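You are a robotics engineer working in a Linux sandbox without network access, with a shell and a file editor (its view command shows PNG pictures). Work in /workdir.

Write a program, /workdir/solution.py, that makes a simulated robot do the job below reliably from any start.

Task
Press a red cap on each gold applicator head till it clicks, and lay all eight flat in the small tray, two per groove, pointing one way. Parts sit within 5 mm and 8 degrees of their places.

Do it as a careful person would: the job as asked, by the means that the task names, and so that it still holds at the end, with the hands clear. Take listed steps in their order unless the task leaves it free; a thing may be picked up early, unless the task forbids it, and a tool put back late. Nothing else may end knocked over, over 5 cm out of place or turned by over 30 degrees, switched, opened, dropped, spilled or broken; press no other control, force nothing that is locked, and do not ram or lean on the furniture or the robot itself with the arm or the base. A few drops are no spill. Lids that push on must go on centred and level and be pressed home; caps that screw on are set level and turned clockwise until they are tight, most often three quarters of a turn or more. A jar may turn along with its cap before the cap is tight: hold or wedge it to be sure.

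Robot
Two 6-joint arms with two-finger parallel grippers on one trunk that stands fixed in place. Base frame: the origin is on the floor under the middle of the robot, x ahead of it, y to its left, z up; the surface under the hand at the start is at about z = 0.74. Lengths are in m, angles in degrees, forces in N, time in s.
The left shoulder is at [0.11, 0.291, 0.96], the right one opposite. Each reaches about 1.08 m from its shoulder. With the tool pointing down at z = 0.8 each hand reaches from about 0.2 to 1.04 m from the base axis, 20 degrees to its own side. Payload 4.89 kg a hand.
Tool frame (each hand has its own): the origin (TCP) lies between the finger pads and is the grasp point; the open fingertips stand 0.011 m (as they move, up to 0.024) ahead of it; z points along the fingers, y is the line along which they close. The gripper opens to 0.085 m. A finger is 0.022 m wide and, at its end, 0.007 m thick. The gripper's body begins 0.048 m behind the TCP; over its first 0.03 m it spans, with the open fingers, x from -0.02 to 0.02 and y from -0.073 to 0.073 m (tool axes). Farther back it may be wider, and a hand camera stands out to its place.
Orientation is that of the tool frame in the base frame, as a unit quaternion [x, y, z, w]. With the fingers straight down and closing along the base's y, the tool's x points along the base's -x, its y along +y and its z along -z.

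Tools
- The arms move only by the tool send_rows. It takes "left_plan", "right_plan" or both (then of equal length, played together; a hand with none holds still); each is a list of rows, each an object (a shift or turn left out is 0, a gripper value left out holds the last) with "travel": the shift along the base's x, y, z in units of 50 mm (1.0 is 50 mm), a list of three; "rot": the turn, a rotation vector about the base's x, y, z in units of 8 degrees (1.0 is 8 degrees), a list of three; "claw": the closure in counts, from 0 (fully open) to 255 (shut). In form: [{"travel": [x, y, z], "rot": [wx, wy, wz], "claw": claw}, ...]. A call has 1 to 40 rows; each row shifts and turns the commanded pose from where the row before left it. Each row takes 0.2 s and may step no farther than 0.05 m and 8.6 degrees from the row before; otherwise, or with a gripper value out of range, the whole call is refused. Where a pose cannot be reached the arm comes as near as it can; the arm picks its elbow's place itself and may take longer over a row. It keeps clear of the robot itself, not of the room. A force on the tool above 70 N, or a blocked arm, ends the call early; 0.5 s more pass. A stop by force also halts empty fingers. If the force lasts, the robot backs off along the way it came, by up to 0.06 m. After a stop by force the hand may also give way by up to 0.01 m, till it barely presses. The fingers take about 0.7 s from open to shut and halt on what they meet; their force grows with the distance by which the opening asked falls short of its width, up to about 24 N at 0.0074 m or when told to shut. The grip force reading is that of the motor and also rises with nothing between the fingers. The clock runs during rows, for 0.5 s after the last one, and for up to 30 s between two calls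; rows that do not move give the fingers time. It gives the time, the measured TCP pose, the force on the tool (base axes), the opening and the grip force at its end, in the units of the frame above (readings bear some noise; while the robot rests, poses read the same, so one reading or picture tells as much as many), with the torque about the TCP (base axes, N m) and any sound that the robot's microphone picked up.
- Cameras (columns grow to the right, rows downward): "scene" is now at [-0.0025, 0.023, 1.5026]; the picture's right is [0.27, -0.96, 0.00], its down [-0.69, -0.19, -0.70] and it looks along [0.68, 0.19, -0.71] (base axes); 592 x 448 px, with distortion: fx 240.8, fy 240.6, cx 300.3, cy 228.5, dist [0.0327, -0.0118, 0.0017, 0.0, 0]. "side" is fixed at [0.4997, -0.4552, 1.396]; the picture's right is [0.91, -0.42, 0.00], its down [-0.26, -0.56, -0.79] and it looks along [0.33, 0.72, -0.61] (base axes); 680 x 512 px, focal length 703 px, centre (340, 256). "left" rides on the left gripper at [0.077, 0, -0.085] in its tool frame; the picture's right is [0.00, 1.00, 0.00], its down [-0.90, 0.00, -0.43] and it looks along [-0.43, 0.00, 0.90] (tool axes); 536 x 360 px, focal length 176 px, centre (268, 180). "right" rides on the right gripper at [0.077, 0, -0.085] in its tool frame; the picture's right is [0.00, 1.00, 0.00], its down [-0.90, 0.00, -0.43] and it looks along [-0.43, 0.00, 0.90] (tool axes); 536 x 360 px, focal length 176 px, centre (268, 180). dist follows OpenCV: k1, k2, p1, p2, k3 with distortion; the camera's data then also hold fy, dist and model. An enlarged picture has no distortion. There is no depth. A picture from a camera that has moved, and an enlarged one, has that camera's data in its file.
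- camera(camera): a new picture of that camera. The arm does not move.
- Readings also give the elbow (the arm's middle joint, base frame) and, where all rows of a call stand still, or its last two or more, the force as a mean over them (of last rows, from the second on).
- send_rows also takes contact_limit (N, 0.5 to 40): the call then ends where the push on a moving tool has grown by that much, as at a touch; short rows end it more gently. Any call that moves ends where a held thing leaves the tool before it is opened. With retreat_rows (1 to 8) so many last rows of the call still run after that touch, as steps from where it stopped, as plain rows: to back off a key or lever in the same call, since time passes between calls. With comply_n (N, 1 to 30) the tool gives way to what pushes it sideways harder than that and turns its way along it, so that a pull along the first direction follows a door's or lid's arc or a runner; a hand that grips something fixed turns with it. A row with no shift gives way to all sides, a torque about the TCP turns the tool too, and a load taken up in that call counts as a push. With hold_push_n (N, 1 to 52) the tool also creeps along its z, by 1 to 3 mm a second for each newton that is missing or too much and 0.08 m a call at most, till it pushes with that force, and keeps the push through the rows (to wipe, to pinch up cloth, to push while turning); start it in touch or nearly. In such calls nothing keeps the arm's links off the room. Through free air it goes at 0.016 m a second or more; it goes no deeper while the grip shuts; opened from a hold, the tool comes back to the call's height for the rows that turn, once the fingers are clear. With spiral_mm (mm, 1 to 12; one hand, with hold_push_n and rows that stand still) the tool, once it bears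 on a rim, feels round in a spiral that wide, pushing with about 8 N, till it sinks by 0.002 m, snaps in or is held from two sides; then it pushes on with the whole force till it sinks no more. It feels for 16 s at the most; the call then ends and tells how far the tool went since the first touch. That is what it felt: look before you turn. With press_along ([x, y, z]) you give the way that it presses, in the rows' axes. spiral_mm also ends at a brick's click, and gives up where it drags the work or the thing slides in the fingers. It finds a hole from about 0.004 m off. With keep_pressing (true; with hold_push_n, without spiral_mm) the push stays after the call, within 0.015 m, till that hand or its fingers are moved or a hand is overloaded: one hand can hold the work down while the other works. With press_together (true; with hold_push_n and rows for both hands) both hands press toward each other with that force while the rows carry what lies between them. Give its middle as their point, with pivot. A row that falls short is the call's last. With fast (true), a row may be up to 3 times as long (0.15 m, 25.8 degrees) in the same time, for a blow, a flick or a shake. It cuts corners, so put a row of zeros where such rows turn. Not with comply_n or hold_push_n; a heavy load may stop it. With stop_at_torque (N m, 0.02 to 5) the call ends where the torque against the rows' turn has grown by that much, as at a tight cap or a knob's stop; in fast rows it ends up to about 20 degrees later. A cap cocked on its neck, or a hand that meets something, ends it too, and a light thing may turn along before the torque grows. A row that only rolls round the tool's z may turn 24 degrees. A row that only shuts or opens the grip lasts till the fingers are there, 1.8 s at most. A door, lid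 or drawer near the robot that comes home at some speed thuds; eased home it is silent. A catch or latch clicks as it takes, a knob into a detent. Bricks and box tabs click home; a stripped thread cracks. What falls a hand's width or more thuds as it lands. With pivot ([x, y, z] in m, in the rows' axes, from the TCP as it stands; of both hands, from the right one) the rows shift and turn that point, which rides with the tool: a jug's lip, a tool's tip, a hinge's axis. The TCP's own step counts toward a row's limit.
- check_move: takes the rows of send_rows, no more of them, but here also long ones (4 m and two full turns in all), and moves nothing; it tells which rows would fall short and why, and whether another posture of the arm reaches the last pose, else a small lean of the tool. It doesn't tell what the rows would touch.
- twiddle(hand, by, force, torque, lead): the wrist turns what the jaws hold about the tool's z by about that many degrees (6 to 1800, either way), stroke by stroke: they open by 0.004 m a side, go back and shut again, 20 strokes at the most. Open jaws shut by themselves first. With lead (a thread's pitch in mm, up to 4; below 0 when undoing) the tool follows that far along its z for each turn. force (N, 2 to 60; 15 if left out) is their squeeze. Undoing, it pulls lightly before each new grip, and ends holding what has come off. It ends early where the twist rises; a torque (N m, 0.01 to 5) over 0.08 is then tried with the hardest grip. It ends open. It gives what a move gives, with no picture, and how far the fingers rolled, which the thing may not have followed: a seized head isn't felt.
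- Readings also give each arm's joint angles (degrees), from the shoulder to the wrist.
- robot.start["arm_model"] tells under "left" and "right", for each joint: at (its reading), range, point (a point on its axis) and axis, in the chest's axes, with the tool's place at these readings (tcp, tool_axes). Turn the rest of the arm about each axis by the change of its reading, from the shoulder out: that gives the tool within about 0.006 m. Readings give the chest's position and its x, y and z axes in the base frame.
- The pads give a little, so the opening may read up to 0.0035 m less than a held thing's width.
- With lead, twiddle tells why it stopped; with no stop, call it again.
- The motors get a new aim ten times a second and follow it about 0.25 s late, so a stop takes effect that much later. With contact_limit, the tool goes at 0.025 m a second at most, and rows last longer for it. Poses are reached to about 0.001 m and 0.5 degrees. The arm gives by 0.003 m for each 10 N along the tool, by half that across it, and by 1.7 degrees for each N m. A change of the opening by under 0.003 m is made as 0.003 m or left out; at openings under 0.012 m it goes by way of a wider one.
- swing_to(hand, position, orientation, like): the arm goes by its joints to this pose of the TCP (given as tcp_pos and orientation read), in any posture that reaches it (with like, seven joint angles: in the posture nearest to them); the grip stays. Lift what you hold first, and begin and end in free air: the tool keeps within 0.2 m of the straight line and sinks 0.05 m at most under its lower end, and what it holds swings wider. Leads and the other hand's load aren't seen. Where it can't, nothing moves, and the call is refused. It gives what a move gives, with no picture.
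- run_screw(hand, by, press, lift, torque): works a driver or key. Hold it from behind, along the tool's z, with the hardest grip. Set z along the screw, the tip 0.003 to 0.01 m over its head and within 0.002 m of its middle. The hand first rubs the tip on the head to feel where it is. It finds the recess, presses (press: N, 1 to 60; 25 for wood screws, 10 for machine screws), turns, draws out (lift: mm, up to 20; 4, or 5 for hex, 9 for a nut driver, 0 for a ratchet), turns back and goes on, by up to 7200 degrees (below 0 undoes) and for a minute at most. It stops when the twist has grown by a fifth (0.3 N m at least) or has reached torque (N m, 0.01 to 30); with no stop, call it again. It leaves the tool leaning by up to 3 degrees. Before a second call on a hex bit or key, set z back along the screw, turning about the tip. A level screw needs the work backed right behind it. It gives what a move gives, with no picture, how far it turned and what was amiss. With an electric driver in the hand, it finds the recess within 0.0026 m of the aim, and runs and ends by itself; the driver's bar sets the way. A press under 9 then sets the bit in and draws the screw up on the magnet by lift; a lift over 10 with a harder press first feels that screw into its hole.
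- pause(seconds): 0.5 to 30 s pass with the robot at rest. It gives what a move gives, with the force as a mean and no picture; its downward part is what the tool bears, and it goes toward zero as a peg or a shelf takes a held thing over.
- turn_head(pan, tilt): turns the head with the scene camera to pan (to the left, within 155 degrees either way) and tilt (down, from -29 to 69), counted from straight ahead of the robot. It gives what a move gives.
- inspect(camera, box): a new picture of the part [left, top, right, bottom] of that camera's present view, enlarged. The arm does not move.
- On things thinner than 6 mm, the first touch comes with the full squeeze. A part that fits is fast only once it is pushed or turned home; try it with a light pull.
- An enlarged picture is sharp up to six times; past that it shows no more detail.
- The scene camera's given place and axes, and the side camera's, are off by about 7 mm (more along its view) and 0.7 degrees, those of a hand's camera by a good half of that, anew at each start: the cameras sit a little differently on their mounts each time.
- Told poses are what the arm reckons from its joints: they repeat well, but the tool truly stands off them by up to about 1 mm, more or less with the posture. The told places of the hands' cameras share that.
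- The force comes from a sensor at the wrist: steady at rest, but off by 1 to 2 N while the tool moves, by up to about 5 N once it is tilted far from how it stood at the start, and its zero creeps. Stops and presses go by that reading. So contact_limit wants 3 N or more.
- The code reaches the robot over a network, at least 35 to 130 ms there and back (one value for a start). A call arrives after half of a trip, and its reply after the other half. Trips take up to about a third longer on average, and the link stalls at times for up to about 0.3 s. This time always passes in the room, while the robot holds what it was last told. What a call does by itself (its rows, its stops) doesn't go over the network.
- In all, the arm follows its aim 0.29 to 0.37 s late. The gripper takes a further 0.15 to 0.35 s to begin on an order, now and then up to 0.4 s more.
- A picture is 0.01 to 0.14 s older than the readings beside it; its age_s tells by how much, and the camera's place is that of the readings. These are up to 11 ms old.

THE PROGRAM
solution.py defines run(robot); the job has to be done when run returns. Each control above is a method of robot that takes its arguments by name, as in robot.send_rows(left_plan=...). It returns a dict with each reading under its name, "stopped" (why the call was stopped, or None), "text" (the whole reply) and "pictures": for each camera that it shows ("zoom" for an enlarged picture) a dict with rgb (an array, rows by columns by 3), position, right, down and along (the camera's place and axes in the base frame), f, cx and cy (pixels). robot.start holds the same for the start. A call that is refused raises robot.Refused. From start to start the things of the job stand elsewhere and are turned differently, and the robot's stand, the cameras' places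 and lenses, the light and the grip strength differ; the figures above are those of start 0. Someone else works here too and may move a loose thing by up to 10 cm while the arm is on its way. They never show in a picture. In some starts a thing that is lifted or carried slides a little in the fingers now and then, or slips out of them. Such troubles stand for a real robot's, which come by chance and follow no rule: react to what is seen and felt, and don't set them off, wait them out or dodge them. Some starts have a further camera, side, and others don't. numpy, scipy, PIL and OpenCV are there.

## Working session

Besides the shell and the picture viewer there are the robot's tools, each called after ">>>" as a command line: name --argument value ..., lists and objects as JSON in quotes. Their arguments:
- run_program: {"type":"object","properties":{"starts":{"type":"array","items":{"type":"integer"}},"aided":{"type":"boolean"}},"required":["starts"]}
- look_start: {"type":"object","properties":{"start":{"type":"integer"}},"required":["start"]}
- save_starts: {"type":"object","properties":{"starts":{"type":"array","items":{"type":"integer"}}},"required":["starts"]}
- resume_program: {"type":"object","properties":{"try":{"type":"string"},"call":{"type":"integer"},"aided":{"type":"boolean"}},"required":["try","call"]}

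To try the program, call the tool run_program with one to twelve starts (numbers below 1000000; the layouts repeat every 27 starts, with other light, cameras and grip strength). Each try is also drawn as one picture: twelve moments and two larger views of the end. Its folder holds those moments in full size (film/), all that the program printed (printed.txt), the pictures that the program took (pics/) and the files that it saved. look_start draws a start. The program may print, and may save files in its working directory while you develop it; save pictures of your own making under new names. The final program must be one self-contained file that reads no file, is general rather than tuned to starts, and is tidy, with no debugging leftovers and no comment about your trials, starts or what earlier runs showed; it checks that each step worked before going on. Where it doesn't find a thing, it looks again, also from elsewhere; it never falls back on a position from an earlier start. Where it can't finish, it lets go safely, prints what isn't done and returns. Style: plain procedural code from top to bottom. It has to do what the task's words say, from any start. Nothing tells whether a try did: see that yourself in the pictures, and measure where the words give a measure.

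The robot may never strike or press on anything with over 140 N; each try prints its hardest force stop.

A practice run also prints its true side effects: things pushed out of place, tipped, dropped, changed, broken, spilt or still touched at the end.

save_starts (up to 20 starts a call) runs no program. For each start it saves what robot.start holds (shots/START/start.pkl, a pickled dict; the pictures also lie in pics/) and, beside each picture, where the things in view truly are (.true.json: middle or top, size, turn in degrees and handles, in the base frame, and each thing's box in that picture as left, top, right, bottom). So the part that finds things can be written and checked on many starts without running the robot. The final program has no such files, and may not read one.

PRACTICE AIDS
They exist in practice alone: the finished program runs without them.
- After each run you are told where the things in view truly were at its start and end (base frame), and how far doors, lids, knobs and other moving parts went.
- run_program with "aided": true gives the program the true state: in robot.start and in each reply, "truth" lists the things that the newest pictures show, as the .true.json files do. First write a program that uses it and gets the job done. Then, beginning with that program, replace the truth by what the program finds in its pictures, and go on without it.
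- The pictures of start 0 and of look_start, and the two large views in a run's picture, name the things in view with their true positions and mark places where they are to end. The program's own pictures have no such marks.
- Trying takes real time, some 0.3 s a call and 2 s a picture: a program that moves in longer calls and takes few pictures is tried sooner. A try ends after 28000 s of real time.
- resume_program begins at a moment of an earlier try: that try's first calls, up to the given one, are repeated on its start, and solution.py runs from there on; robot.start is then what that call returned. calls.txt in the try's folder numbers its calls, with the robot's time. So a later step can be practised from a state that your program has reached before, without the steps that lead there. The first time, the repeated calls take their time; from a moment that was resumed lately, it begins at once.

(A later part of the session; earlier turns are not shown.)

>>> run_program --starts '[1081,1084,1085,1087,1091,1094,1097,1098,1103,1104,1105,1106]'

```text
start 1081: the program ran to its end; ended at 724 s after 344 calls; force stops 0; side effects: none; picture: runs/048_start1081/film.png
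truly, at the start (base frame, m): small grooved tray middle [0.796, 0.13, 0.747], turned -90.0 degrees; gold applicator head middle [0.86, 0.276, 0.747], turned -42.0 degrees; gold applicator head middle [0.793, -0.028, 0.747], turned 170.0 degrees; gold applicator head middle [0.66, 0.001, 0.747], turned 161.0 degrees; gold applicator head middle [0.912, -0.115, 0.747], turned -130.0 degrees; gold applicator head middle [0.77, 0.399, 0.747], turned 35.0 degrees; gold applicator head middle [0.708, 0.278, 0.747], turned 93.0 degrees; gold applicator head middle [0.849, 0.373, 0.747], turned -17.0 degrees; gold applicator head middle [0.76, 0.255, 0.747], turned -92.0 degrees; red cap middle [0.877, 0.157, 0.752], turned 0.0 degrees; red cap middle [0.877, 0.103, 0.752], turned 0.0 degrees; red cap middle [0.823, 0.158, 0.752], turned 0.0 degrees; red cap middle [0.823, 0.1, 0.752], turned 0.0 degrees; red cap middle [0.769, 0.159, 0.752], turned 0.0 degrees; red cap middle [0.769, 0.102, 0.752], turned 0.0 degrees; red cap middle [0.715, 0.157, 0.752], turned 0.0 degrees
truly, at the end (base frame, m): small grooved tray middle [0.796, 0.128, 0.747], turned -90.0 degrees; gold applicator head middle [0.823, 0.103, 0.752], turned 0.0 degrees; gold applicator head middle [0.877, 0.156, 0.752], turned 0.0 degrees; gold applicator head middle [0.823, 0.158, 0.752], turned 0.0 degrees; gold applicator head middle [0.769, 0.157, 0.752], turned 0.0 degrees; gold applicator head middle [0.715, 0.157, 0.752], turned 0.0 degrees; gold applicator head middle [0.769, 0.103, 0.752], turned 0.0 degrees; gold applicator head middle [0.715, 0.103, 0.752], turned 0.0 degrees; gold applicator head middle [0.877, 0.104, 0.752], turned 0.0 degrees; red cap middle [0.877, 0.097, 0.752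], turned 0.0 degrees; red cap middle [0.877, 0.149, 0.752], turned 0.0 degrees; red cap middle [0.823, 0.096, 0.752], turned 0.0 degrees; red cap middle [0.823, 0.151, 0.752], turned 0.0 degrees; red cap middle [0.769, 0.096, 0.752], turned 0.0 degrees; red cap middle [0.769, 0.15, 0.752], turned 0.0 degrees; red cap middle [0.715, 0.096, 0.752], turned 0.0 degrees
All eight heads are capped and lie in the tray.

start 1084: the program ran to its end; ended at 714 s after 343 calls; force stops 0; side effects: none; picture: runs/048_start1084/film.png
truly, at the start (base frame, m): small grooved tray middle [0.711, 0.152, 0.747], turned -92.0 degrees; gold applicator head middle [0.685, 0.392, 0.747], turned 99.0 degrees; gold applicator head middle [0.55, 0.059, 0.747], turned -14.0 degrees; gold applicator head middle [0.742, 0.285, 0.747], turned 79.0 degrees; gold applicator head middle [0.639, -0.029, 0.747], turned 132.0 degrees; gold applicator head middle [0.755, 0.394, 0.747], turned 127.0 degrees; gold applicator head middle [0.872, -0.008, 0.747], turned 90.0 degrees; gold applicator head middle [0.548, 0.209, 0.747], turned 76.0 degrees; gold applicator head middle [0.875, 0.215, 0.747], turned 165.0 degrees; red cap middle [0.793, 0.177, 0.752], turned -2.0 degrees; red cap middle [0.791, 0.123, 0.752], turned -2.0 degrees; red cap middle [0.739, 0.179, 0.752], turned -2.0 degrees; red cap middle [0.737, 0.122, 0.752], turned -2.0 degrees; red cap middle [0.685, 0.182, 0.752], turned -2.0 degrees; red cap middle [0.683, 0.126, 0.752], turned -2.0 degrees; red cap middle [0.631, 0.182, 0.752], turned -2.0 degrees
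truly, at the end (base frame, m): small grooved tray middle [0.711, 0.157, 0.747], turned -92.0 degrees; gold applicator head middle [0.684, 0.134, 0.752], turned -2.0 degrees; gold applicator head middle [0.685, 0.188, 0.752], turned -2.0 degrees; gold applicator head middle [0.792, 0.131, 0.752], turned -2.0 degrees; gold applicator head middle [0.739, 0.186, 0.752], turned -2.0 degrees; gold applicator head middle [0.738, 0.133, 0.752], turned -2.0 degrees; gold applicator head middle [0.793, 0.184, 0.752], turned -2.0 degrees; gold applicator head middle [0.631, 0.189, 0.752], turned -2.0 degrees; gold applicator head middle [0.63, 0.136, 0.752], turned -2.0 degrees; red cap middle [0.791, 0.123, 0.752], turned -2.0 degrees; red cap middle [0.793, 0.177, 0.752], turned -2.0 degrees; red cap middle [0.737, 0.126, 0.752], turned -2.0 degrees; red cap middle [0.739, 0.179, 0.752], turned -2.0 degrees; red cap middle [0.683, 0.127, 0.752], turned -2.0 degrees; red cap middle [0.685, 0.18, 0.752], turned -2.0 degrees; red cap middle [0.629, 0.129, 0.752], turned -2.0 degrees
All eight heads are capped and lie in the tray.

start 1085: the program ran to its end; ended at 734 s after 350 calls; force stops 0; side effects: none; picture: runs/048_start1085/film.png
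truly, at the start (base frame, m): small grooved tray middle [0.746, 0.18, 0.747], turned -90.0 degrees; gold applicator head middle [0.875, -0.003, 0.747], turned 41.0 degrees; gold applicator head middle [0.689, -0.057, 0.747], turned -161.0 degrees; gold applicator head middle [0.616, 0.029, 0.747], turned -147.0 degrees; gold applicator head middle [0.862, 0.317, 0.747], turned -33.0 degrees; gold applicator head middle [0.805, 0.426, 0.747], turned 137.0 degrees; gold applicator head middle [0.907, 0.185, 0.747], turned 140.0 degrees; gold applicator head middle [0.789, 0.497, 0.747], turned -106.0 degrees; gold applicator head middle [0.703, 0.068, 0.747], turned -177.0 degrees; red cap middle [0.827, 0.207, 0.752], turned 0.0 degrees; red cap middle [0.827, 0.153, 0.752], turned 0.0 degrees; red cap middle [0.773, 0.208, 0.752], turned 0.0 degrees; red cap middle [0.773, 0.15, 0.752], turned 0.0 degrees; red cap middle [0.719, 0.209, 0.752], turned 0.0 degrees; red cap middle [0.719, 0.152, 0.752], turned 0.0 degrees; red cap middle [0.665, 0.207, 0.752], turned 0.0 degrees
truly, at the end (base frame, m): small grooved tray middle [0.746, 0.181, 0.747], turned -90.0 degrees; gold applicator head middle [0.827, 0.21, 0.752], turned 0.0 degrees; gold applicator head middle [0.665, 0.208, 0.752], turned 0.0 degrees; gold applicator head middle [0.719, 0.21, 0.752], turned 0.0 degrees; gold applicator head middle [0.827, 0.159, 0.752], turned 0.0 degrees; gold applicator head middle [0.773, 0.156, 0.752], turned 0.0 degrees; gold applicator head middle [0.665, 0.158, 0.752], turned 0.0 degrees; gold applicator head middle [0.719, 0.158, 0.752], turned 0.0 degrees; gold applicator head middle [0.773, 0.21, 0.752], turned 0.0 degrees; red cap middle [0.827, 0.152,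 0.752], turned 0.0 degrees; red cap middle [0.827, 0.203, 0.752], turned 0.0 degrees; red cap middle [0.773, 0.149, 0.752], turned 0.0 degrees; red cap middle [0.773, 0.202, 0.752], turned 0.0 degrees; red cap middle [0.719, 0.15, 0.752], turned 0.0 degrees; red cap middle [0.719, 0.203, 0.752], turned 0.0 degrees; red cap middle [0.665, 0.15, 0.752], turned 0.0 degrees
All eight heads are capped and lie in the tray.

start 1087: the program ran to its end; ended at 697 s after 359 calls; force stops 0; side effects: none; picture: runs/048_start1087/film.png
truly, at the start (base frame, m): small grooved tray middle [0.802, 0.133, 0.747], turned -102.0 degrees; gold applicator head middle [0.728, 0.319, 0.747], turned -20.0 degrees; gold applicator head middle [0.825, -0.064, 0.747], turned -65.0 degrees; gold applicator head middle [0.659, 0.408, 0.747], turned -163.0 degrees; gold applicator head middle [0.981, 0.223, 0.747], turned 36.0 degrees; gold applicator head middle [0.925, 0.309, 0.747], turned -49.0 degrees; gold applicator head middle [0.971, 0.121, 0.747], turned 162.0 degrees; gold applicator head middle [0.815, 0.279, 0.747], turned 30.0 degrees; gold applicator head middle [0.763, 0.0, 0.747], turned 87.0 degrees; red cap middle [0.887, 0.143, 0.752], turned -12.0 degrees; red cap middle [0.876, 0.09, 0.752], turned -12.0 degrees; red cap middle [0.834, 0.154, 0.752], turned -12.0 degrees; red cap middle [0.822, 0.098, 0.752], turned -12.0 degrees; red cap middle [0.782, 0.167, 0.752], turned -12.0 degrees; red cap middle [0.77, 0.112, 0.752], turned -12.0 degrees; red cap middle [0.728, 0.176, 0.752], turned -12.0 degrees
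truly, at the end (base frame, m): small grooved tray middle [0.801, 0.131, 0.747], turned -102.0 degrees; gold applicator head middle [0.876, 0.093, 0.752], turned -12.0 degrees; gold applicator head middle [0.728, 0.178, 0.752], turned -12.0 degrees; gold applicator head middle [0.77, 0.113, 0.752], turned -12.0 degrees; gold applicator head middle [0.823, 0.104, 0.752], turned -12.0 degrees; gold applicator head middle [0.834, 0.155, 0.752], turned -12.0 degrees; gold applicator head middle [0.717, 0.126, 0.752], turned -12.0 degrees; gold applicator head middle [0.887, 0.145, 0.752], turned -12.0 degrees; gold applicator head middle [0.781, 0.166, 0.752], turned -12.0 degrees; red cap middle [0.874, 0.086, 0.752], turned -12.0 degrees; red cap middle [0.886, 0.138, 0.752], turned -12.0 degrees; red cap middle [0.822, 0.097, 0.752], turned -12.0 degrees; red cap middle [0.833, 0.148, 0.752], turned -12.0 degrees; red cap middle [0.768, 0.106, 0.752], turned -12.0 degrees; red cap middle [0.78, 0.159, 0.752], turned -12.0 degrees; red cap middle [0.716, 0.119, 0.752], turned -12.0 degrees
All eight heads are capped and lie in the tray.

start 1091: the program ran to its end; ended at 714 s after 347 calls; force stops 0; side effects: none; picture: runs/048_start1091/film.png
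truly, at the start (base frame, m): small grooved tray middle [0.446, 0.18, 0.747], turned -90.0 degrees; gold applicator head middle [0.399, 0.375, 0.747], turned -110.0 degrees; gold applicator head middle [0.283, 0.298, 0.747], turned 42.0 degrees; gold applicator head middle [0.293, 0.067, 0.747], turned -26.0 degrees; gold applicator head middle [0.283, 0.175, 0.747], turned -26.0 degrees; gold applicator head middle [0.631, 0.208, 0.747], turned 17.0 degrees; gold applicator head middle [0.616, 0.34, 0.747], turned -32.0 degrees; gold applicator head middle [0.409, 0.3, 0.747], turned -159.0 degrees; gold applicator head middle [0.403, 0.051, 0.747], turned -57.0 degrees; red cap middle [0.527, 0.207, 0.752], turned 0.0 degrees; red cap middle [0.527, 0.153, 0.752], turned 0.0 degrees; red cap middle [0.473, 0.208, 0.752], turned 0.0 degrees; red cap middle [0.473, 0.15, 0.752], turned 0.0 degrees; red cap middle [0.419, 0.209, 0.752], turned 0.0 degrees; red cap middle [0.419, 0.152, 0.752], turned 0.0 degrees; red cap middle [0.365, 0.207, 0.752], turned 0.0 degrees
truly, at the end (base frame, m): small grooved tray middle [0.446, 0.185, 0.747], turned -90.0 degrees; gold applicator head middle [0.419, 0.163, 0.752], turned 0.0 degrees; gold applicator head middle [0.365, 0.162, 0.752], turned 0.0 degrees; gold applicator head middle [0.419, 0.214, 0.752], turned 0.0 degrees; gold applicator head middle [0.365, 0.215, 0.752], turned 0.0 degrees; gold applicator head middle [0.527, 0.213, 0.752], turned 0.0 degrees; gold applicator head middle [0.527, 0.16, 0.752], turned 0.0 degrees; gold applicator head middle [0.473, 0.162, 0.752], turned 0.0 degrees; gold applicator head middle [0.473, 0.213, 0.752], turned 0.0 degrees; red cap middle [0.527, 0.153, 0.752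], turned 0.0 degrees; red cap middle [0.527, 0.206, 0.752], turned 0.0 degrees; red cap middle [0.473, 0.155, 0.752], turned 0.0 degrees; red cap middle [0.473, 0.206, 0.752], turned 0.0 degrees; red cap middle [0.419, 0.155, 0.752], turned 0.0 degrees; red cap middle [0.419, 0.207, 0.752], turned 0.0 degrees; red cap middle [0.365, 0.155, 0.752], turned 0.0 degrees
All eight heads are capped and lie in the tray.

start 1094: the program ran to its end; ended at 713 s after 355 calls; force stops 0; side effects: none; picture: runs/048_start1094/film.png
truly, at the start (base frame, m): small grooved tray middle [0.605, 0.266, 0.747], turned -84.0 degrees; gold applicator head middle [0.703, 0.502, 0.747], turned 115.0 degrees; gold applicator head middle [0.607, 0.087, 0.747], turned 151.0 degrees; gold applicator head middle [0.773, 0.341, 0.747], turned -61.0 degrees; gold applicator head middle [0.512, 0.129, 0.747], turned 128.0 degrees; gold applicator head middle [0.686, 0.407, 0.747], turned 44.0 degrees; gold applicator head middle [0.582, 0.433, 0.747], turned 13.0 degrees; gold applicator head middle [0.831, 0.253, 0.747], turned -151.0 degrees; gold applicator head middle [0.77, 0.105, 0.747], turned -155.0 degrees; red cap middle [0.683, 0.302, 0.752], turned 6.0 degrees; red cap middle [0.689, 0.248, 0.752], turned 6.0 degrees; red cap middle [0.629, 0.296, 0.752], turned 6.0 degrees; red cap middle [0.635, 0.239, 0.752], turned 6.0 degrees; red cap middle [0.575, 0.291, 0.752], turned 6.0 degrees; red cap middle [0.581, 0.236, 0.752], turned 6.0 degrees; red cap middle [0.522, 0.284, 0.752], turned 6.0 degrees
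truly, at the end (base frame, m): small grooved tray middle [0.605, 0.268, 0.747], turned -84.0 degrees; gold applicator head middle [0.581, 0.241, 0.752], turned 6.0 degrees; gold applicator head middle [0.575, 0.294, 0.752], turned 6.0 degrees; gold applicator head middle [0.527, 0.238, 0.752], turned 6.0 degrees; gold applicator head middle [0.521, 0.29, 0.752], turned 6.0 degrees; gold applicator head middle [0.688, 0.253, 0.752], turned 6.0 degrees; gold applicator head middle [0.634, 0.247, 0.752], turned 6.0 degrees; gold applicator head middle [0.629, 0.3, 0.752], turned 6.0 degrees; gold applicator head middle [0.682, 0.305, 0.752], turned 6.0 degrees; red cap middle [0.689, 0.246, 0.752], turned 6.0 degrees; red cap middle [0.683, 0.298, 0.752], turned 6.0 degrees; red cap middle [0.635, 0.24, 0.752], turned 6.0 degrees; red cap middle [0.629, 0.293, 0.752], turned 6.0 degrees; red cap middle [0.581, 0.234, 0.752], turned 6.0 degrees; red cap middle [0.576, 0.287, 0.752], turned 6.0 degrees; red cap middle [0.527, 0.231, 0.752], turned 6.0 degrees
All eight heads are capped and lie in the tray.

start 1097: the program ran to its end; ended at 776 s after 361 calls; force stops 0; side effects: none; picture: runs/048_start1097/film.png
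truly, at the start (base frame, m): small grooved tray middle [0.846, 0.18, 0.747], turned -90.0 degrees; gold applicator head middle [0.688, 0.347, 0.747], turned -93.0 degrees; gold applicator head middle [0.815, 0.053, 0.747], turned 10.0 degrees; gold applicator head middle [0.694, 0.071, 0.747], turned -118.0 degrees; gold applicator head middle [0.687, 0.157, 0.747], turned 100.0 degrees; gold applicator head middle [0.79, 0.324, 0.747], turned 134.0 degrees; gold applicator head middle [0.955, 0.017, 0.747], turned 98.0 degrees; gold applicator head middle [1.006, 0.176, 0.747], turned -64.0 degrees; gold applicator head middle [1.014, 0.325, 0.747], turned 111.0 degrees; red cap middle [0.927, 0.207, 0.752], turned 0.0 degrees; red cap middle [0.927, 0.153, 0.752], turned 0.0 degrees; red cap middle [0.873, 0.208, 0.752], turned 0.0 degrees; red cap middle [0.873, 0.15, 0.752], turned 0.0 degrees; red cap middle [0.819, 0.209, 0.752], turned 0.0 degrees; red cap middle [0.819, 0.152, 0.752], turned 0.0 degrees; red cap middle [0.765, 0.207, 0.752], turned 0.0 degrees
truly, at the end (base frame, m): small grooved tray middle [0.846, 0.182, 0.747], turned -90.0 degrees; gold applicator head middle [0.873, 0.212, 0.752], turned 0.0 degrees; gold applicator head middle [0.819, 0.21, 0.752], turned 0.0 degrees; gold applicator head middle [0.765, 0.21, 0.752], turned 0.0 degrees; gold applicator head middle [0.819, 0.158, 0.752], turned 0.0 degrees; gold applicator head middle [0.927, 0.212, 0.752], turned 0.0 degrees; gold applicator head middle [0.765, 0.158, 0.752], turned 0.0 degrees; gold applicator head middle [0.873, 0.159, 0.752], turned 0.0 degrees; gold applicator head middle [0.927, 0.161, 0.752], turned 0.0 degrees; red cap middle [0.927, 0.154, 0.752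], turned 0.0 degrees; red cap middle [0.927, 0.204, 0.752], turned 0.0 degrees; red cap middle [0.873, 0.152, 0.752], turned 0.0 degrees; red cap middle [0.873, 0.205, 0.752], turned 0.0 degrees; red cap middle [0.819, 0.151, 0.752], turned 0.0 degrees; red cap middle [0.819, 0.203, 0.752], turned 0.0 degrees; red cap middle [0.765, 0.151, 0.752], turned 0.0 degrees
All eight heads are capped and lie in the tray.

start 1098: the program ran to its end; ended at 691 s after 339 calls; force stops 0; side effects: none; picture: runs/048_start1098/film.png
truly, at the start (base frame, m): small grooved tray middle [0.755, 0.162, 0.747], turned -92.0 degrees; gold applicator head middle [0.909, 0.149, 0.747], turned 164.0 degrees; gold applicator head middle [0.686, 0.028, 0.747], turned 92.0 degrees; gold applicator head middle [0.752, 0.388, 0.747], turned 90.0 degrees; gold applicator head middle [0.62, 0.026, 0.747], turned 63.0 degrees; gold applicator head middle [0.825, 0.289, 0.747], turned 80.0 degrees; gold applicator head middle [0.828, 0.012, 0.747], turned -19.0 degrees; gold applicator head middle [0.754, 0.316, 0.747], turned -126.0 degrees; gold applicator head middle [0.751, 0.031, 0.747], turned -4.0 degrees; red cap middle [0.837, 0.186, 0.752], turned -2.0 degrees; red cap middle [0.835, 0.132, 0.752], turned -2.0 degrees; red cap middle [0.783, 0.189, 0.752], turned -2.0 degrees; red cap middle [0.781, 0.131, 0.752], turned -2.0 degrees; red cap middle [0.729, 0.191, 0.752], turned -2.0 degrees; red cap middle [0.727, 0.135, 0.752], turned -2.0 degrees; red cap middle [0.675, 0.191, 0.752], turned -2.0 degrees
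truly, at the end (base frame, m): small grooved tray middle [0.755, 0.163, 0.747], turned -92.0 degrees; gold applicator head middle [0.781, 0.14, 0.752], turned -2.0 degrees; gold applicator head middle [0.729, 0.194, 0.752], turned -2.0 degrees; gold applicator head middle [0.783, 0.192, 0.752], turned -2.0 degrees; gold applicator head middle [0.675, 0.193, 0.752], turned -2.0 degrees; gold applicator head middle [0.837, 0.191, 0.752], turned -2.0 degrees; gold applicator head middle [0.673, 0.142, 0.752], turned -2.0 degrees; gold applicator head middle [0.835, 0.138, 0.752], turned -2.0 degrees; gold applicator head middle [0.727, 0.14, 0.752], turned -2.0 degrees; red cap middle [0.835, 0.131, 0.752], turned -2.0 degrees; red cap middle [0.836, 0.184, 0.752], turned -2.0 degrees; red cap middle [0.781, 0.132, 0.752], turned -2.0 degrees; red cap middle [0.782, 0.185, 0.752], turned -2.0 degrees; red cap middle [0.727, 0.133, 0.752], turned -2.0 degrees; red cap middle [0.728, 0.187, 0.752], turned -2.0 degrees; red cap middle [0.673, 0.135, 0.752], turned -2.0 degrees
All eight heads are capped and lie in the tray.

start 1103: the program ran to its end; ended at 708 s after 345 calls; force stops 0; side effects: none; picture: runs/048_start1103/film.png
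truly, at the start (base frame, m): small grooved tray middle [0.646, 0.23, 0.747], turned -90.0 degrees; gold applicator head middle [0.496, 0.329, 0.747], turned -94.0 degrees; gold applicator head middle [0.819, 0.225, 0.747], turned 89.0 degrees; gold applicator head middle [0.733, 0.468, 0.747], turned 108.0 degrees; gold applicator head middle [0.775, 0.108, 0.747], turned 104.0 degrees; gold applicator head middle [0.805, 0.333, 0.747], turned 101.0 degrees; gold applicator head middle [0.757, 0.39, 0.747], turned -108.0 degrees; gold applicator head middle [0.505, 0.389, 0.747], turned -3.0 degrees; gold applicator head middle [0.621, 0.016, 0.747], turned -19.0 degrees; red cap middle [0.727, 0.257, 0.752], turned 0.0 degrees; red cap middle [0.727, 0.203, 0.752], turned 0.0 degrees; red cap middle [0.673, 0.258, 0.752], turned 0.0 degrees; red cap middle [0.673, 0.2, 0.752], turned 0.0 degrees; red cap middle [0.619, 0.259, 0.752], turned 0.0 degrees; red cap middle [0.619, 0.202, 0.752], turned 0.0 degrees; red cap middle [0.565, 0.257, 0.752], turned 0.0 degrees
truly, at the end (base frame, m): small grooved tray middle [0.646, 0.228, 0.747], turned -90.0 degrees; gold applicator head middle [0.565, 0.257, 0.752], turned 0.0 degrees; gold applicator head middle [0.565, 0.206, 0.752], turned 0.0 degrees; gold applicator head middle [0.673, 0.205, 0.752], turned 0.0 degrees; gold applicator head middle [0.673, 0.259, 0.752], turned 0.0 degrees; gold applicator head middle [0.619, 0.205, 0.752], turned 0.0 degrees; gold applicator head middle [0.727, 0.205, 0.752], turned 0.0 degrees; gold applicator head middle [0.619, 0.259, 0.752], turned 0.0 degrees; gold applicator head middle [0.727, 0.257, 0.752], turned 0.0 degrees; red cap middle [0.727, 0.198, 0.752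], turned 0.0 degrees; red cap middle [0.727, 0.25, 0.752], turned 0.0 degrees; red cap middle [0.673, 0.197, 0.752], turned 0.0 degrees; red cap middle [0.673, 0.252, 0.752], turned 0.0 degrees; red cap middle [0.619, 0.198, 0.752], turned 0.0 degrees; red cap middle [0.619, 0.252, 0.752], turned 0.0 degrees; red cap middle [0.565, 0.199, 0.752], turned 0.0 degrees
All eight heads are capped and lie in the tray.

start 1104: the program ran to its end; ended at 800 s after 374 calls; force stops 0; side effects: none; picture: runs/048_start1104/film.png
truly, at the start (base frame, m): small grooved tray middle [0.746, 0.28, 0.747], turned -90.0 degrees; gold applicator head middle [0.897, 0.425, 0.747], turned -83.0 degrees; gold applicator head middle [0.618, 0.467, 0.747], turned 65.0 degrees; gold applicator head middle [0.731, 0.432, 0.747], turned 70.0 degrees; gold applicator head middle [0.65, 0.139, 0.747], turned -43.0 degrees; gold applicator head middle [0.59, 0.339, 0.747], turned 128.0 degrees; gold applicator head middle [0.854, 0.154, 0.747], turned 102.0 degrees; gold applicator head middle [0.832, 0.395, 0.747], turned -128.0 degrees; gold applicator head middle [0.746, 0.043, 0.747], turned -131.0 degrees; red cap middle [0.827, 0.307, 0.752], turned 0.0 degrees; red cap middle [0.827, 0.253, 0.752], turned 0.0 degrees; red cap middle [0.773, 0.308, 0.752], turned 0.0 degrees; red cap middle [0.773, 0.25, 0.752], turned 0.0 degrees; red cap middle [0.719, 0.309, 0.752], turned 0.0 degrees; red cap middle [0.719, 0.252, 0.752], turned 0.0 degrees; red cap middle [0.665, 0.307, 0.752], turned 0.0 degrees
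truly, at the end (base frame, m): small grooved tray middle [0.746, 0.28, 0.747], turned -91.0 degrees; gold applicator head middle [0.665, 0.258, 0.752], turned -1.0 degrees; gold applicator head middle [0.719, 0.258, 0.752], turned -1.0 degrees; gold applicator head middle [0.827, 0.255, 0.752], turned -1.0 degrees; gold applicator head middle [0.719, 0.31, 0.752], turned -1.0 degrees; gold applicator head middle [0.665, 0.311, 0.752], turned -1.0 degrees; gold applicator head middle [0.827, 0.309, 0.752], turned -1.0 degrees; gold applicator head middle [0.773, 0.257, 0.752], turned -1.0 degrees; gold applicator head middle [0.773, 0.309, 0.752], turned -1.0 degrees; red cap middle [0.827, 0.247, 0.752], turned -1.0 degrees; red cap middle [0.827, 0.302, 0.752], turned -1.0 degrees; red cap middle [0.773, 0.25, 0.752], turned -1.0 degrees; red cap middle [0.773, 0.302, 0.752], turned -1.0 degrees; red cap middle [0.719, 0.25, 0.752], turned -1.0 degrees; red cap middle [0.719, 0.303, 0.752], turned -1.0 degrees; red cap middle [0.665, 0.251, 0.752], turned -1.0 degrees
Hitch: stopped in row 1 (left hand): the held thing left the tool; the commanded pose is now the measured one
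All eight heads are capped and lie in the tray.

start 1105: the program ran to its end; ended at 704 s after 346 calls; force stops 0; side effects: none; picture: runs/048_start1105/film.png
truly, at the start (base frame, m): small grooved tray middle [0.746, 0.18, 0.747], turned -90.0 degrees; gold applicator head middle [0.587, 0.215, 0.747], turned 102.0 degrees; gold applicator head middle [0.6, 0.319, 0.747], turned -27.0 degrees; gold applicator head middle [0.811, 0.361, 0.747], turned -85.0 degrees; gold applicator head middle [0.692, 0.064, 0.747], turned 114.0 degrees; gold applicator head middle [0.73, 0.344, 0.747], turned 81.0 degrees; gold applicator head middle [0.638, -0.016, 0.747], turned 31.0 degrees; gold applicator head middle [0.935, 0.207, 0.747], turned 5.0 degrees; gold applicator head middle [0.821, 0.043, 0.747], turned -24.0 degrees; red cap middle [0.827, 0.207, 0.752], turned 0.0 degrees; red cap middle [0.827, 0.153, 0.752], turned 0.0 degrees; red cap middle [0.773, 0.208, 0.752], turned 0.0 degrees; red cap middle [0.773, 0.15, 0.752], turned 0.0 degrees; red cap middle [0.719, 0.209, 0.752], turned 0.0 degrees; red cap middle [0.719, 0.152, 0.752], turned 0.0 degrees; red cap middle [0.665, 0.207, 0.752], turned 0.0 degrees
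truly, at the end (base frame, m): small grooved tray middle [0.745, 0.18, 0.747], turned -90.0 degrees; gold applicator head middle [0.664, 0.21, 0.752], turned 0.0 degrees; gold applicator head middle [0.718, 0.157, 0.752], turned 0.0 degrees; gold applicator head middle [0.826, 0.157, 0.752], turned 0.0 degrees; gold applicator head middle [0.772, 0.21, 0.752], turned 0.0 degrees; gold applicator head middle [0.772, 0.158, 0.752], turned 0.0 degrees; gold applicator head middle [0.718, 0.21, 0.752], turned 0.0 degrees; gold applicator head middle [0.664, 0.157, 0.752], turned 0.0 degrees; gold applicator head middle [0.826, 0.211, 0.752], turned 0.0 degrees; red cap middle [0.826, 0.15, 0.752], turned 0.0 degrees; red cap middle [0.826, 0.203, 0.752], turned 0.0 degrees; red cap middle [0.772, 0.151, 0.752], turned 0.0 degrees; red cap middle [0.772, 0.203, 0.752], turned 0.0 degrees; red cap middle [0.718, 0.15, 0.752], turned 0.0 degrees; red cap middle [0.718, 0.203, 0.752], turned 0.0 degrees; red cap middle [0.664, 0.15, 0.752], turned 0.0 degrees
All eight heads are capped and lie in the tray.

start 1106: the program ran to its end; ended at 774 s after 359 calls; force stops 0; side effects: none; picture: runs/048_start1106/film.png
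truly, at the start (base frame, m): small grooved tray middle [0.81, 0.122, 0.747], turned -81.0 degrees; gold applicator head middle [0.693, 0.258, 0.747], turned -175.0 degrees; gold applicator head middle [0.655, 0.028, 0.747], turned 28.0 degrees; gold applicator head middle [0.809, 0.351, 0.747], turned -174.0 degrees; gold applicator head middle [0.743, -0.049, 0.747], turned -82.0 degrees; gold applicator head middle [0.753, 0.457, 0.747], turned 113.0 degrees; gold applicator head middle [0.879, -0.009, 0.747], turned 165.0 degrees; gold applicator head middle [0.931, 0.327, 0.747], turned -173.0 degrees; gold applicator head middle [0.891, -0.089, 0.747], turned 57.0 degrees; red cap middle [0.886, 0.162, 0.752], turned 9.0 degrees; red cap middle [0.894, 0.108, 0.752], turned 9.0 degrees; red cap middle [0.832, 0.154, 0.752], turned 9.0 degrees; red cap middle [0.841, 0.097, 0.752], turned 9.0 degrees; red cap middle [0.779, 0.146, 0.752], turned 9.0 degrees; red cap middle [0.787, 0.091, 0.752], turned 9.0 degrees; red cap middle [0.726, 0.136, 0.752], turned 9.0 degrees
truly, at the end (base frame, m): small grooved tray middle [0.81, 0.122, 0.747], turned -81.0 degrees; gold applicator head middle [0.893, 0.113, 0.752], turned 9.0 degrees; gold applicator head middle [0.787, 0.094, 0.752], turned 9.0 degrees; gold applicator head middle [0.832, 0.156, 0.752], turned 9.0 degrees; gold applicator head middle [0.779, 0.147, 0.752], turned 9.0 degrees; gold applicator head middle [0.84, 0.103, 0.752], turned 9.0 degrees; gold applicator head middle [0.725, 0.14, 0.752], turned 9.0 degrees; gold applicator head middle [0.885, 0.164, 0.752], turned 9.0 degrees; gold applicator head middle [0.733, 0.086, 0.752], turned 9.0 degrees; red cap middle [0.894, 0.106,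 0.752], turned 9.0 degrees; red cap middle [0.886, 0.157, 0.752], turned 9.0 degrees; red cap middle [0.841, 0.096, 0.752], turned 9.0 degrees; red cap middle [0.833, 0.149, 0.752], turned 9.0 degrees; red cap middle [0.788, 0.087, 0.752], turned 9.0 degrees; red cap middle [0.78, 0.14, 0.752], turned 9.0 degrees; red cap middle [0.734, 0.079, 0.752], turned 9.0 degrees
All eight heads are capped and lie in the tray.
```

```bash
cd /workdir; ls runs/048_start1104 runs/048_start1104/film; cat runs/048_start1104/printed.txt; n=$(grep -n -i "left the tool" runs/048_start1104/calls.txt | head -1 | cut -d: -f1); echo line $n; head -3 runs/048_start1104/calls.txt | cut -c1-300; if [ -n "$n" ]; then sed -n "$((n-8)),$((n+28))p" runs/048_start1104/calls.txt | cut -c1-260; fi
```

```text
runs/048_start1104:
calls.txt
film
film.png
pics
printed.txt
solution.py

runs/048_start1104/film:
00_0s.png
01_25s.png
02_65s.png
03_92s.png
04_137s.png
05_172s.png
06_252s.png
07_313s.png
08_447s.png
09_556s.png
10_731s.png
11_800s.png
Hitch: stopped in row 1 (left hand): the held thing left the tool; the commanded pose is now the measured one
All eight heads are capped and lie in the tray.
line
1 2.9 s send_rows
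2 5.7 s send_rows
3 5.7 s inspect
```

View /workdir/runs/048_start1104/film.png

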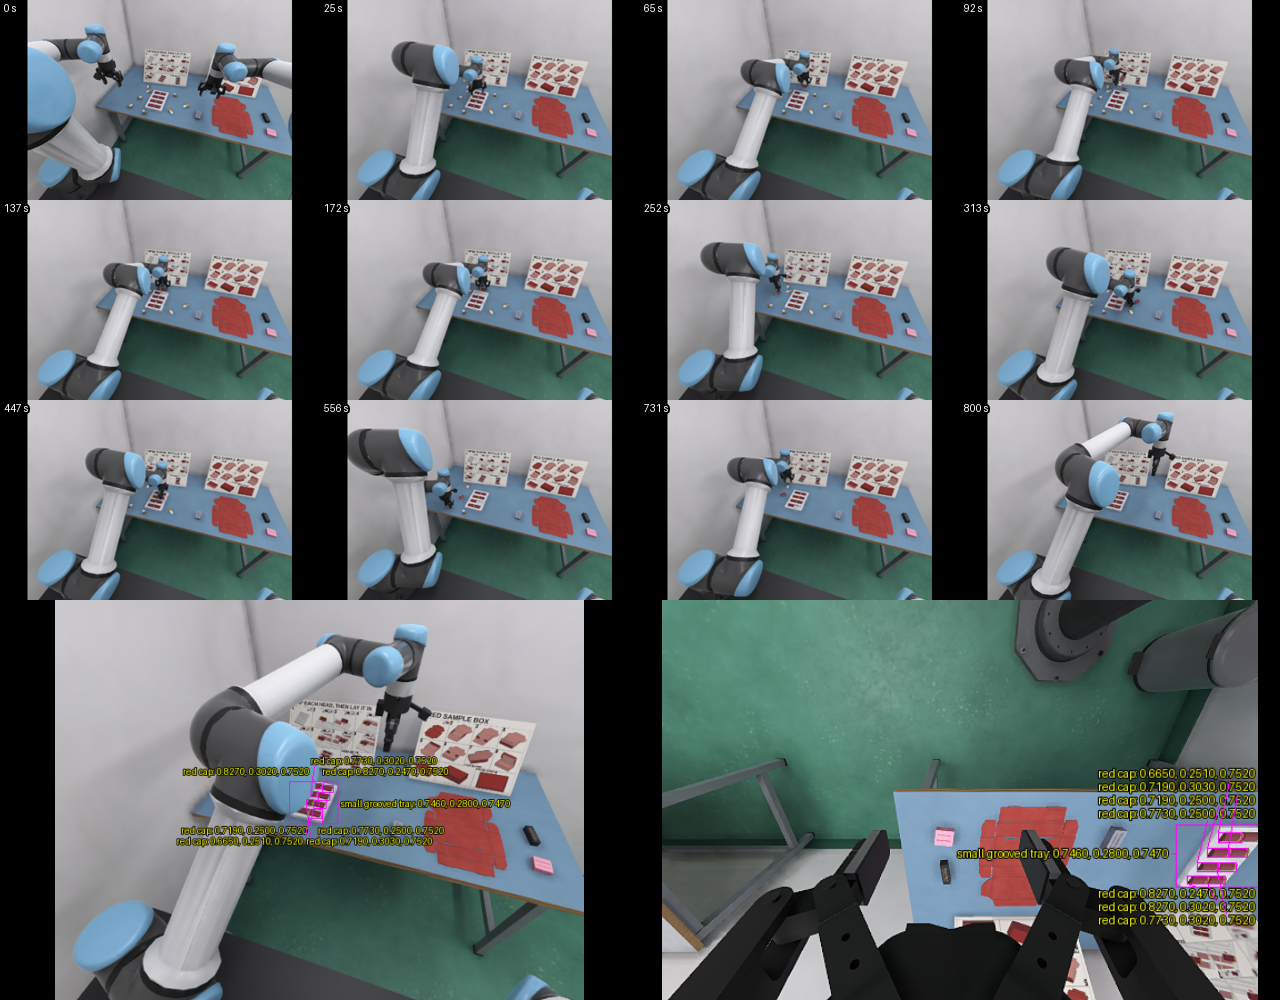

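```bash
cd /workdir; ls runs/048_start1104/pics | grep png | wc -l; ls runs/048_start1104/pics | grep png | head -5; python3 - <<'E'
import re
L=[l.split() for l in open('/workdir/runs/048_start1104/calls.txt')]
k=0
s=''
for l in L:
    if l[3]=='inspect':
        k+=1; s+=' [p%d@%s]'%(k,l[1])
    else: s+='.'
print(s)
E
```

```text
121
000_left.png
000_right.png
000_scene.png
000_side.png
004_zoom.png
.. [p1@5.7].... [p2@17.2]. [p3@19.0]. [p4@22.5]. [p5@24.9]. [p6@27.8]. [p7@33.0]. [p8@35.5]. [p9@37.7]. [p10@40.0] [p11@40.1] [p12@44.5] [p13@44.8] [p14@45.0] [p15@45.4] [p16@45.8] [p17@46.1]. [p18@48.8]. [p19@52.5] [p20@52.7]. [p21@56.6]........ [p22@75.4]. [p23@78.6]... [p24@92.0] [p25@92.2]..... [p26@106.3].... [p27@118.5] [p28@118.8] [p29@120.0] [p30@120.8] [p31@121.6] [p32@122.2] [p33@122.7] [p34@123.1]. [p35@125.8]. [p36@129.5] [p37@129.7]. [p38@133.2].... [p39@146.1]....... [p40@163.3]....... [p41@185.2]... [p42@192.2] [p43@192.3]... [p44@198.9]. [p45@201.4]. [p46@207.8]... [p47@215.0] [p48@215.2]..... [p49@233.2].... [p50@252.3]... [p51@261.6] [p52@261.7]... [p53@269.6]. [p54@273.2]....... [p55@291.3]. [p56@297.0]... [p57@309.0] [p58@309.2]..... [p59@327.7].... [p60@343.4]....... [p61@362.2]... [p62@370.2] [p63@370.3]... [p64@376.6]. [p65@379.9]. [p66@386.5].... [p67@400.2] [p68@400.4]..... [p69@418.9].... [p70@434.0]... [p71@443.3] [p72@443.4]... [p73@449.7]. [p74@453.3]........ [p75@473.7]. [p76@477.2]... [p77@486.4] [p78@486.5]..... [p79@500.7]..... [p80@515.9]....... [p81@533.8]... [p82@541.5] [p83@541.6]... [p84@548.0]. [p85@550.6]. [p86@552.5]... [p87@559.9] [p88@560.0]..... [p89@577.8].... [p90@596.9]... [p91@605.1] [p92@605.2]... [p93@611.6]. [p94@615.1]....... [p95@632.9]. [p96@641.2].... [p97@656.4] [p98@656.5]..... [p99@675.3]..... [p100@692.6]....... [p101@710.6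]... [p102@719.5] [p103@719.6]... [p104@726.0]. [p105@728.5]. [p106@731.0]... [p107@741.4] [p108@741.5]..... [p109@755.2]..... [p110@771.7]... [p111@780.0] [p112@780.1]... [p113@786.5]. [p114@792.2] [p115@792.3]. [p116@795.6]. [p117@799.3].
```

```bash
cd /workdir; python3 - <<'E'
import glob
from PIL import Image, ImageDraw
f=sorted(glob.glob('runs/048_start1104/pics/*_zoom.png'))
print(len(f))
sel=[25,26,28,38,39,115]
W,H=536,360
m=Image.new('RGB',(3*W,2*H))
for i,k in enumerate(sel):
    im=Image.open(f[k-1]).convert('RGB').resize((W,H)); ImageDraw.Draw(im).text((5,5),'p%d %s'%(k,f[k-1][-12:]),fill=(255,255,0))
    m.paste(im,((i%3)*W,(i//3)*H))
m.save('a.png')
# last tray close-up of all twelve
m=Image.new('RGB',(4*420,3*282))
for i,d in enumerate(sorted(glob.glob('runs/048_start*'))):
    f=sorted(glob.glob(d+'/pics/*_zoom.png'))
    im=Image.open(f[-3]).convert('RGB').resize((420,282)); ImageDraw.Draw(im).text((5,5),d[-4:],fill=(255,255,0))
    m.paste(im,((i%4)*420,(i//4)*282))
m.save('b.png')
E
```

```text
117
```

View /workdir/a.png

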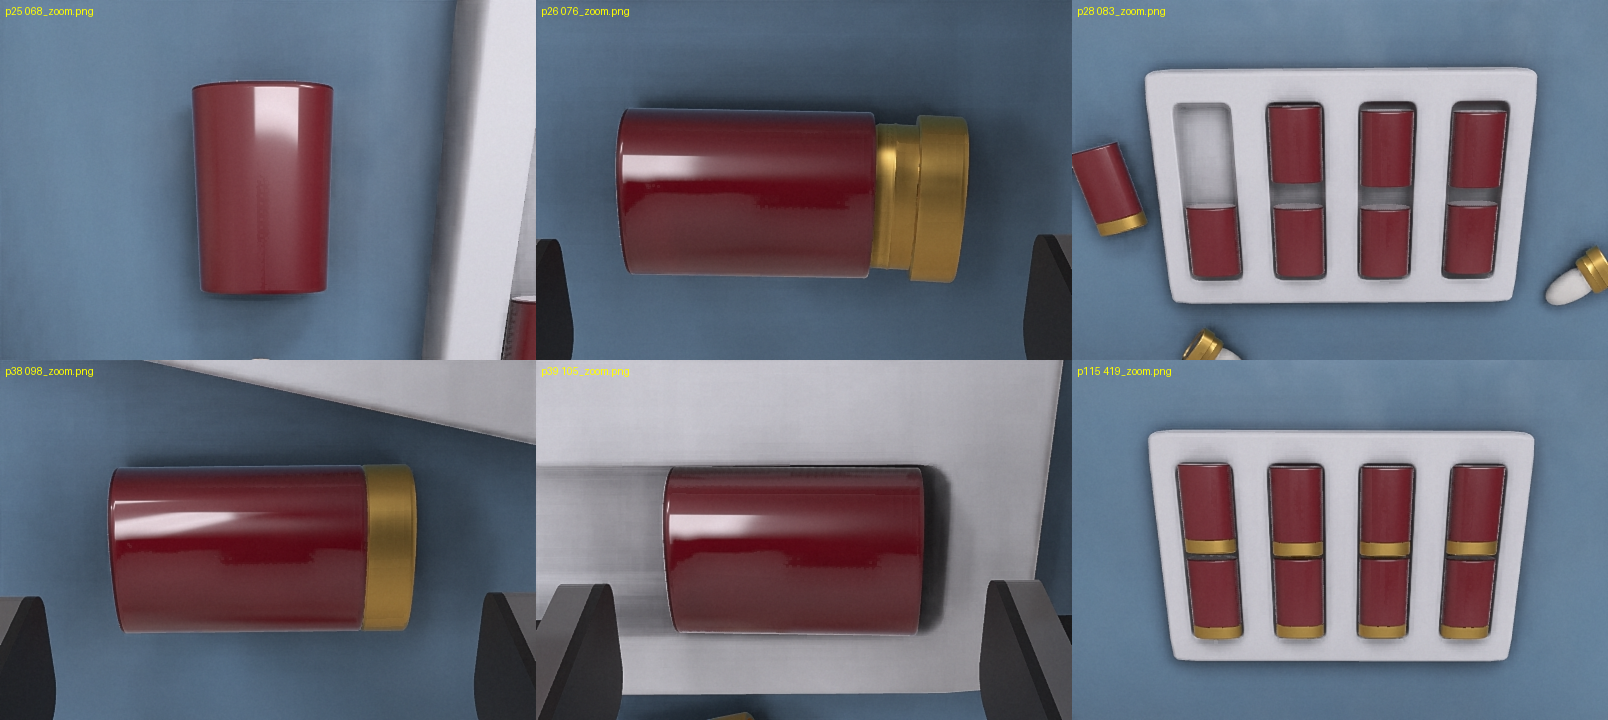

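View /workdir/b.png

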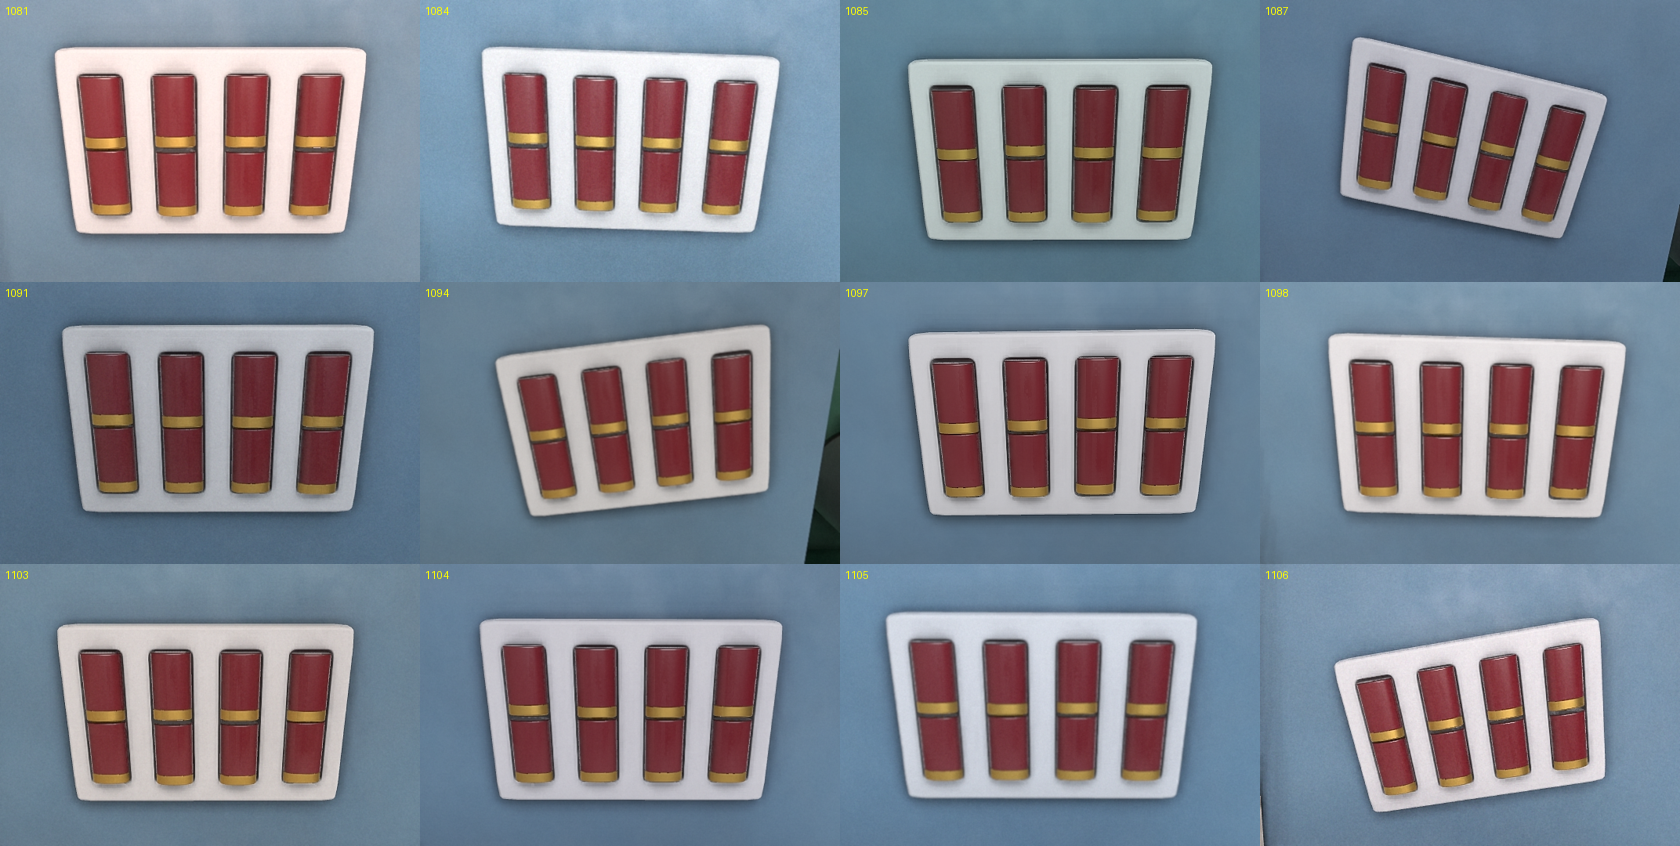

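```bash
cd /workdir; awk '$2>=100 && $2<=120' runs/048_start1104/calls.txt; cat > solution.py <<'E'
def run(robot):
    s=robot.start
    print({k:s[k] for k in ('t','left_tcp_pos','left_finger_gap','left_grasp_force','stopped')}); print(s['text'][:900])
    r=robot.pause(seconds=1.0)
    print({k:r[k] for k in ('t','left_tcp_pos','left_finger_gap','left_grasp_force','stopped')})
    robot.camera(camera='left')
E
```

```text
57 101.0 s send_rows
58 102.3 s send_rows
59 106.2 s send_rows
60 106.3 s inspect
61 108.3 s send_rows
62 111.8 s send_rows
63 114.3 s send_rows
64 118.4 s send_rows
65 118.5 s inspect
66 118.8 s inspect
67 120.0 s inspect
```

>>> resume_program --try "048_start1104" --call 63

```text
start 1104: the program ran to its end; ended at 116 s after 2 calls; force stops 0; side effects: lot cap is still touched; lot head is still touched; picture: runs/049_start1104/film.png
truly, at the start (base frame, m): small grooved tray middle [0.746, 0.28, 0.747], turned -90.0 degrees; gold applicator head middle [0.897, 0.425, 0.747], turned -83.0 degrees; gold applicator head middle [0.618, 0.467, 0.747], turned 65.0 degrees; gold applicator head middle [0.731, 0.432, 0.747], turned 70.0 degrees; gold applicator head middle [0.65, 0.139, 0.747], turned -43.0 degrees; gold applicator head middle [0.59, 0.339, 0.747], turned 128.0 degrees; gold applicator head middle [0.854, 0.154, 0.747], turned 102.0 degrees; gold applicator head middle [0.832, 0.395, 0.747], turned -128.0 degrees; gold applicator head middle [0.746, 0.043, 0.747], turned -131.0 degrees; red cap middle [0.827, 0.307, 0.752], turned 0.0 degrees; red cap middle [0.827, 0.253, 0.752], turned 0.0 degrees; red cap middle [0.773, 0.308, 0.752], turned 0.0 degrees; red cap middle [0.773, 0.25, 0.752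], turned 0.0 degrees; red cap middle [0.719, 0.309, 0.752], turned 0.0 degrees; red cap middle [0.719, 0.252, 0.752], turned 0.0 degrees; red cap middle [0.665, 0.307, 0.752], turned 0.0 degrees
truly, at the end (base frame, m): small grooved tray middle [0.746, 0.28, 0.747], turned -90.0 degrees; gold applicator head middle [0.897, 0.425, 0.747], turned -83.0 degrees; gold applicator head middle [0.618, 0.467, 0.747], turned 65.0 degrees; gold applicator head middle [0.731, 0.432, 0.747], turned 70.0 degrees; gold applicator head middle [0.65, 0.139, 0.747], turned -43.0 degrees; gold applicator head middle [0.59, 0.339, 0.747], turned 128.0 degrees; gold applicator head middle [0.903, 0.263, 0.75], turned -2.0 degrees; gold applicator head middle [0.832, 0.395, 0.747], turned -128.0 degrees; gold applicator head middle [0.746, 0.043, 0.747], turned -131.0 degrees; red cap middle [0.827, 0.307, 0.753], turned 0.0 degrees; red cap middle [0.903, 0.256, 0.749], turned -2.0 degrees; red cap middle [0.773, 0.308, 0.752], turned 0.0 degrees; red cap middle [0.773, 0.25, 0.752], turned 0.0 degrees; red cap middle [0.719, 0.309, 0.752], turned 0.0 degrees; red cap middle [0.719, 0.252, 0.752], turned 0.0 degrees; red cap middle [0.665, 0.307, 0.752], turned 0.0 degrees
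{'t': 114.3, 'left_tcp_pos': [0.9048, 0.2612, 0.7601], 'left_finger_gap': 0.0503, 'left_grasp_force': 25.1, 'stopped': 'stopped in row 1 (left hand): the held thing left the tool; the commanded pose is now the measured one'}
t: 114.3
left_tcp_pos: [0.9048, 0.2612, 0.7601]
left_orientation: [0.016, 1.0, 0.0, 0.002]
left_wrist_force: [-0.2, 0.6, 0.5]
left_mean force: [0.0, 0.71, 0.83]
left_ft_torque: [-0.08, -0.01, -0.01]
left_finger_gap: 0.0503
left_grasp_force: 25.1
left_joint angles: [1.7, 64.3, 0.0, 47.1, 111.6, 90.0, -0.1]
left_elbow: [0.442, 0.402, 1.1449]
right_tcp_pos: [0.4203, -0.4992, 1.1]
right_orientation: [0.0, 1.0, 0.0, 0.0]
right_wrist_force: [0.7, -1.3, -0.6]
right_mean force: [0.59, -1.12, -0.66]
right_ft_torque: [0.22, 0.14, -0.01]
right_finger_gap: 0.0852
right_grasp_force: 0.0
right_joint angles: [-33.7, -20.4, 0.0, 112.8, 92.4, 90.0, -33.7]
right_elbow: [-0.0588, -0.332, 1.3579]
left joints allow a turn about the tool's z of: [170.0, -170.0]
chest position: [0.0002, 0.0001, 0.9599]
chest axes: [[1.0, 0.0, 0.0], [0.0, 1.0, 0.0], [0.0, 0.0, 1.0]]
head pan, tilt: [17.0, 44.5]
heard: snap
stop
{'t': 115.8, 'left_tcp_pos': [0.9048, 0.2612, 0.7601], 'left_finger_gap': 0.0503, 'left_grasp_force': 24.5, 'stopped': None}
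```

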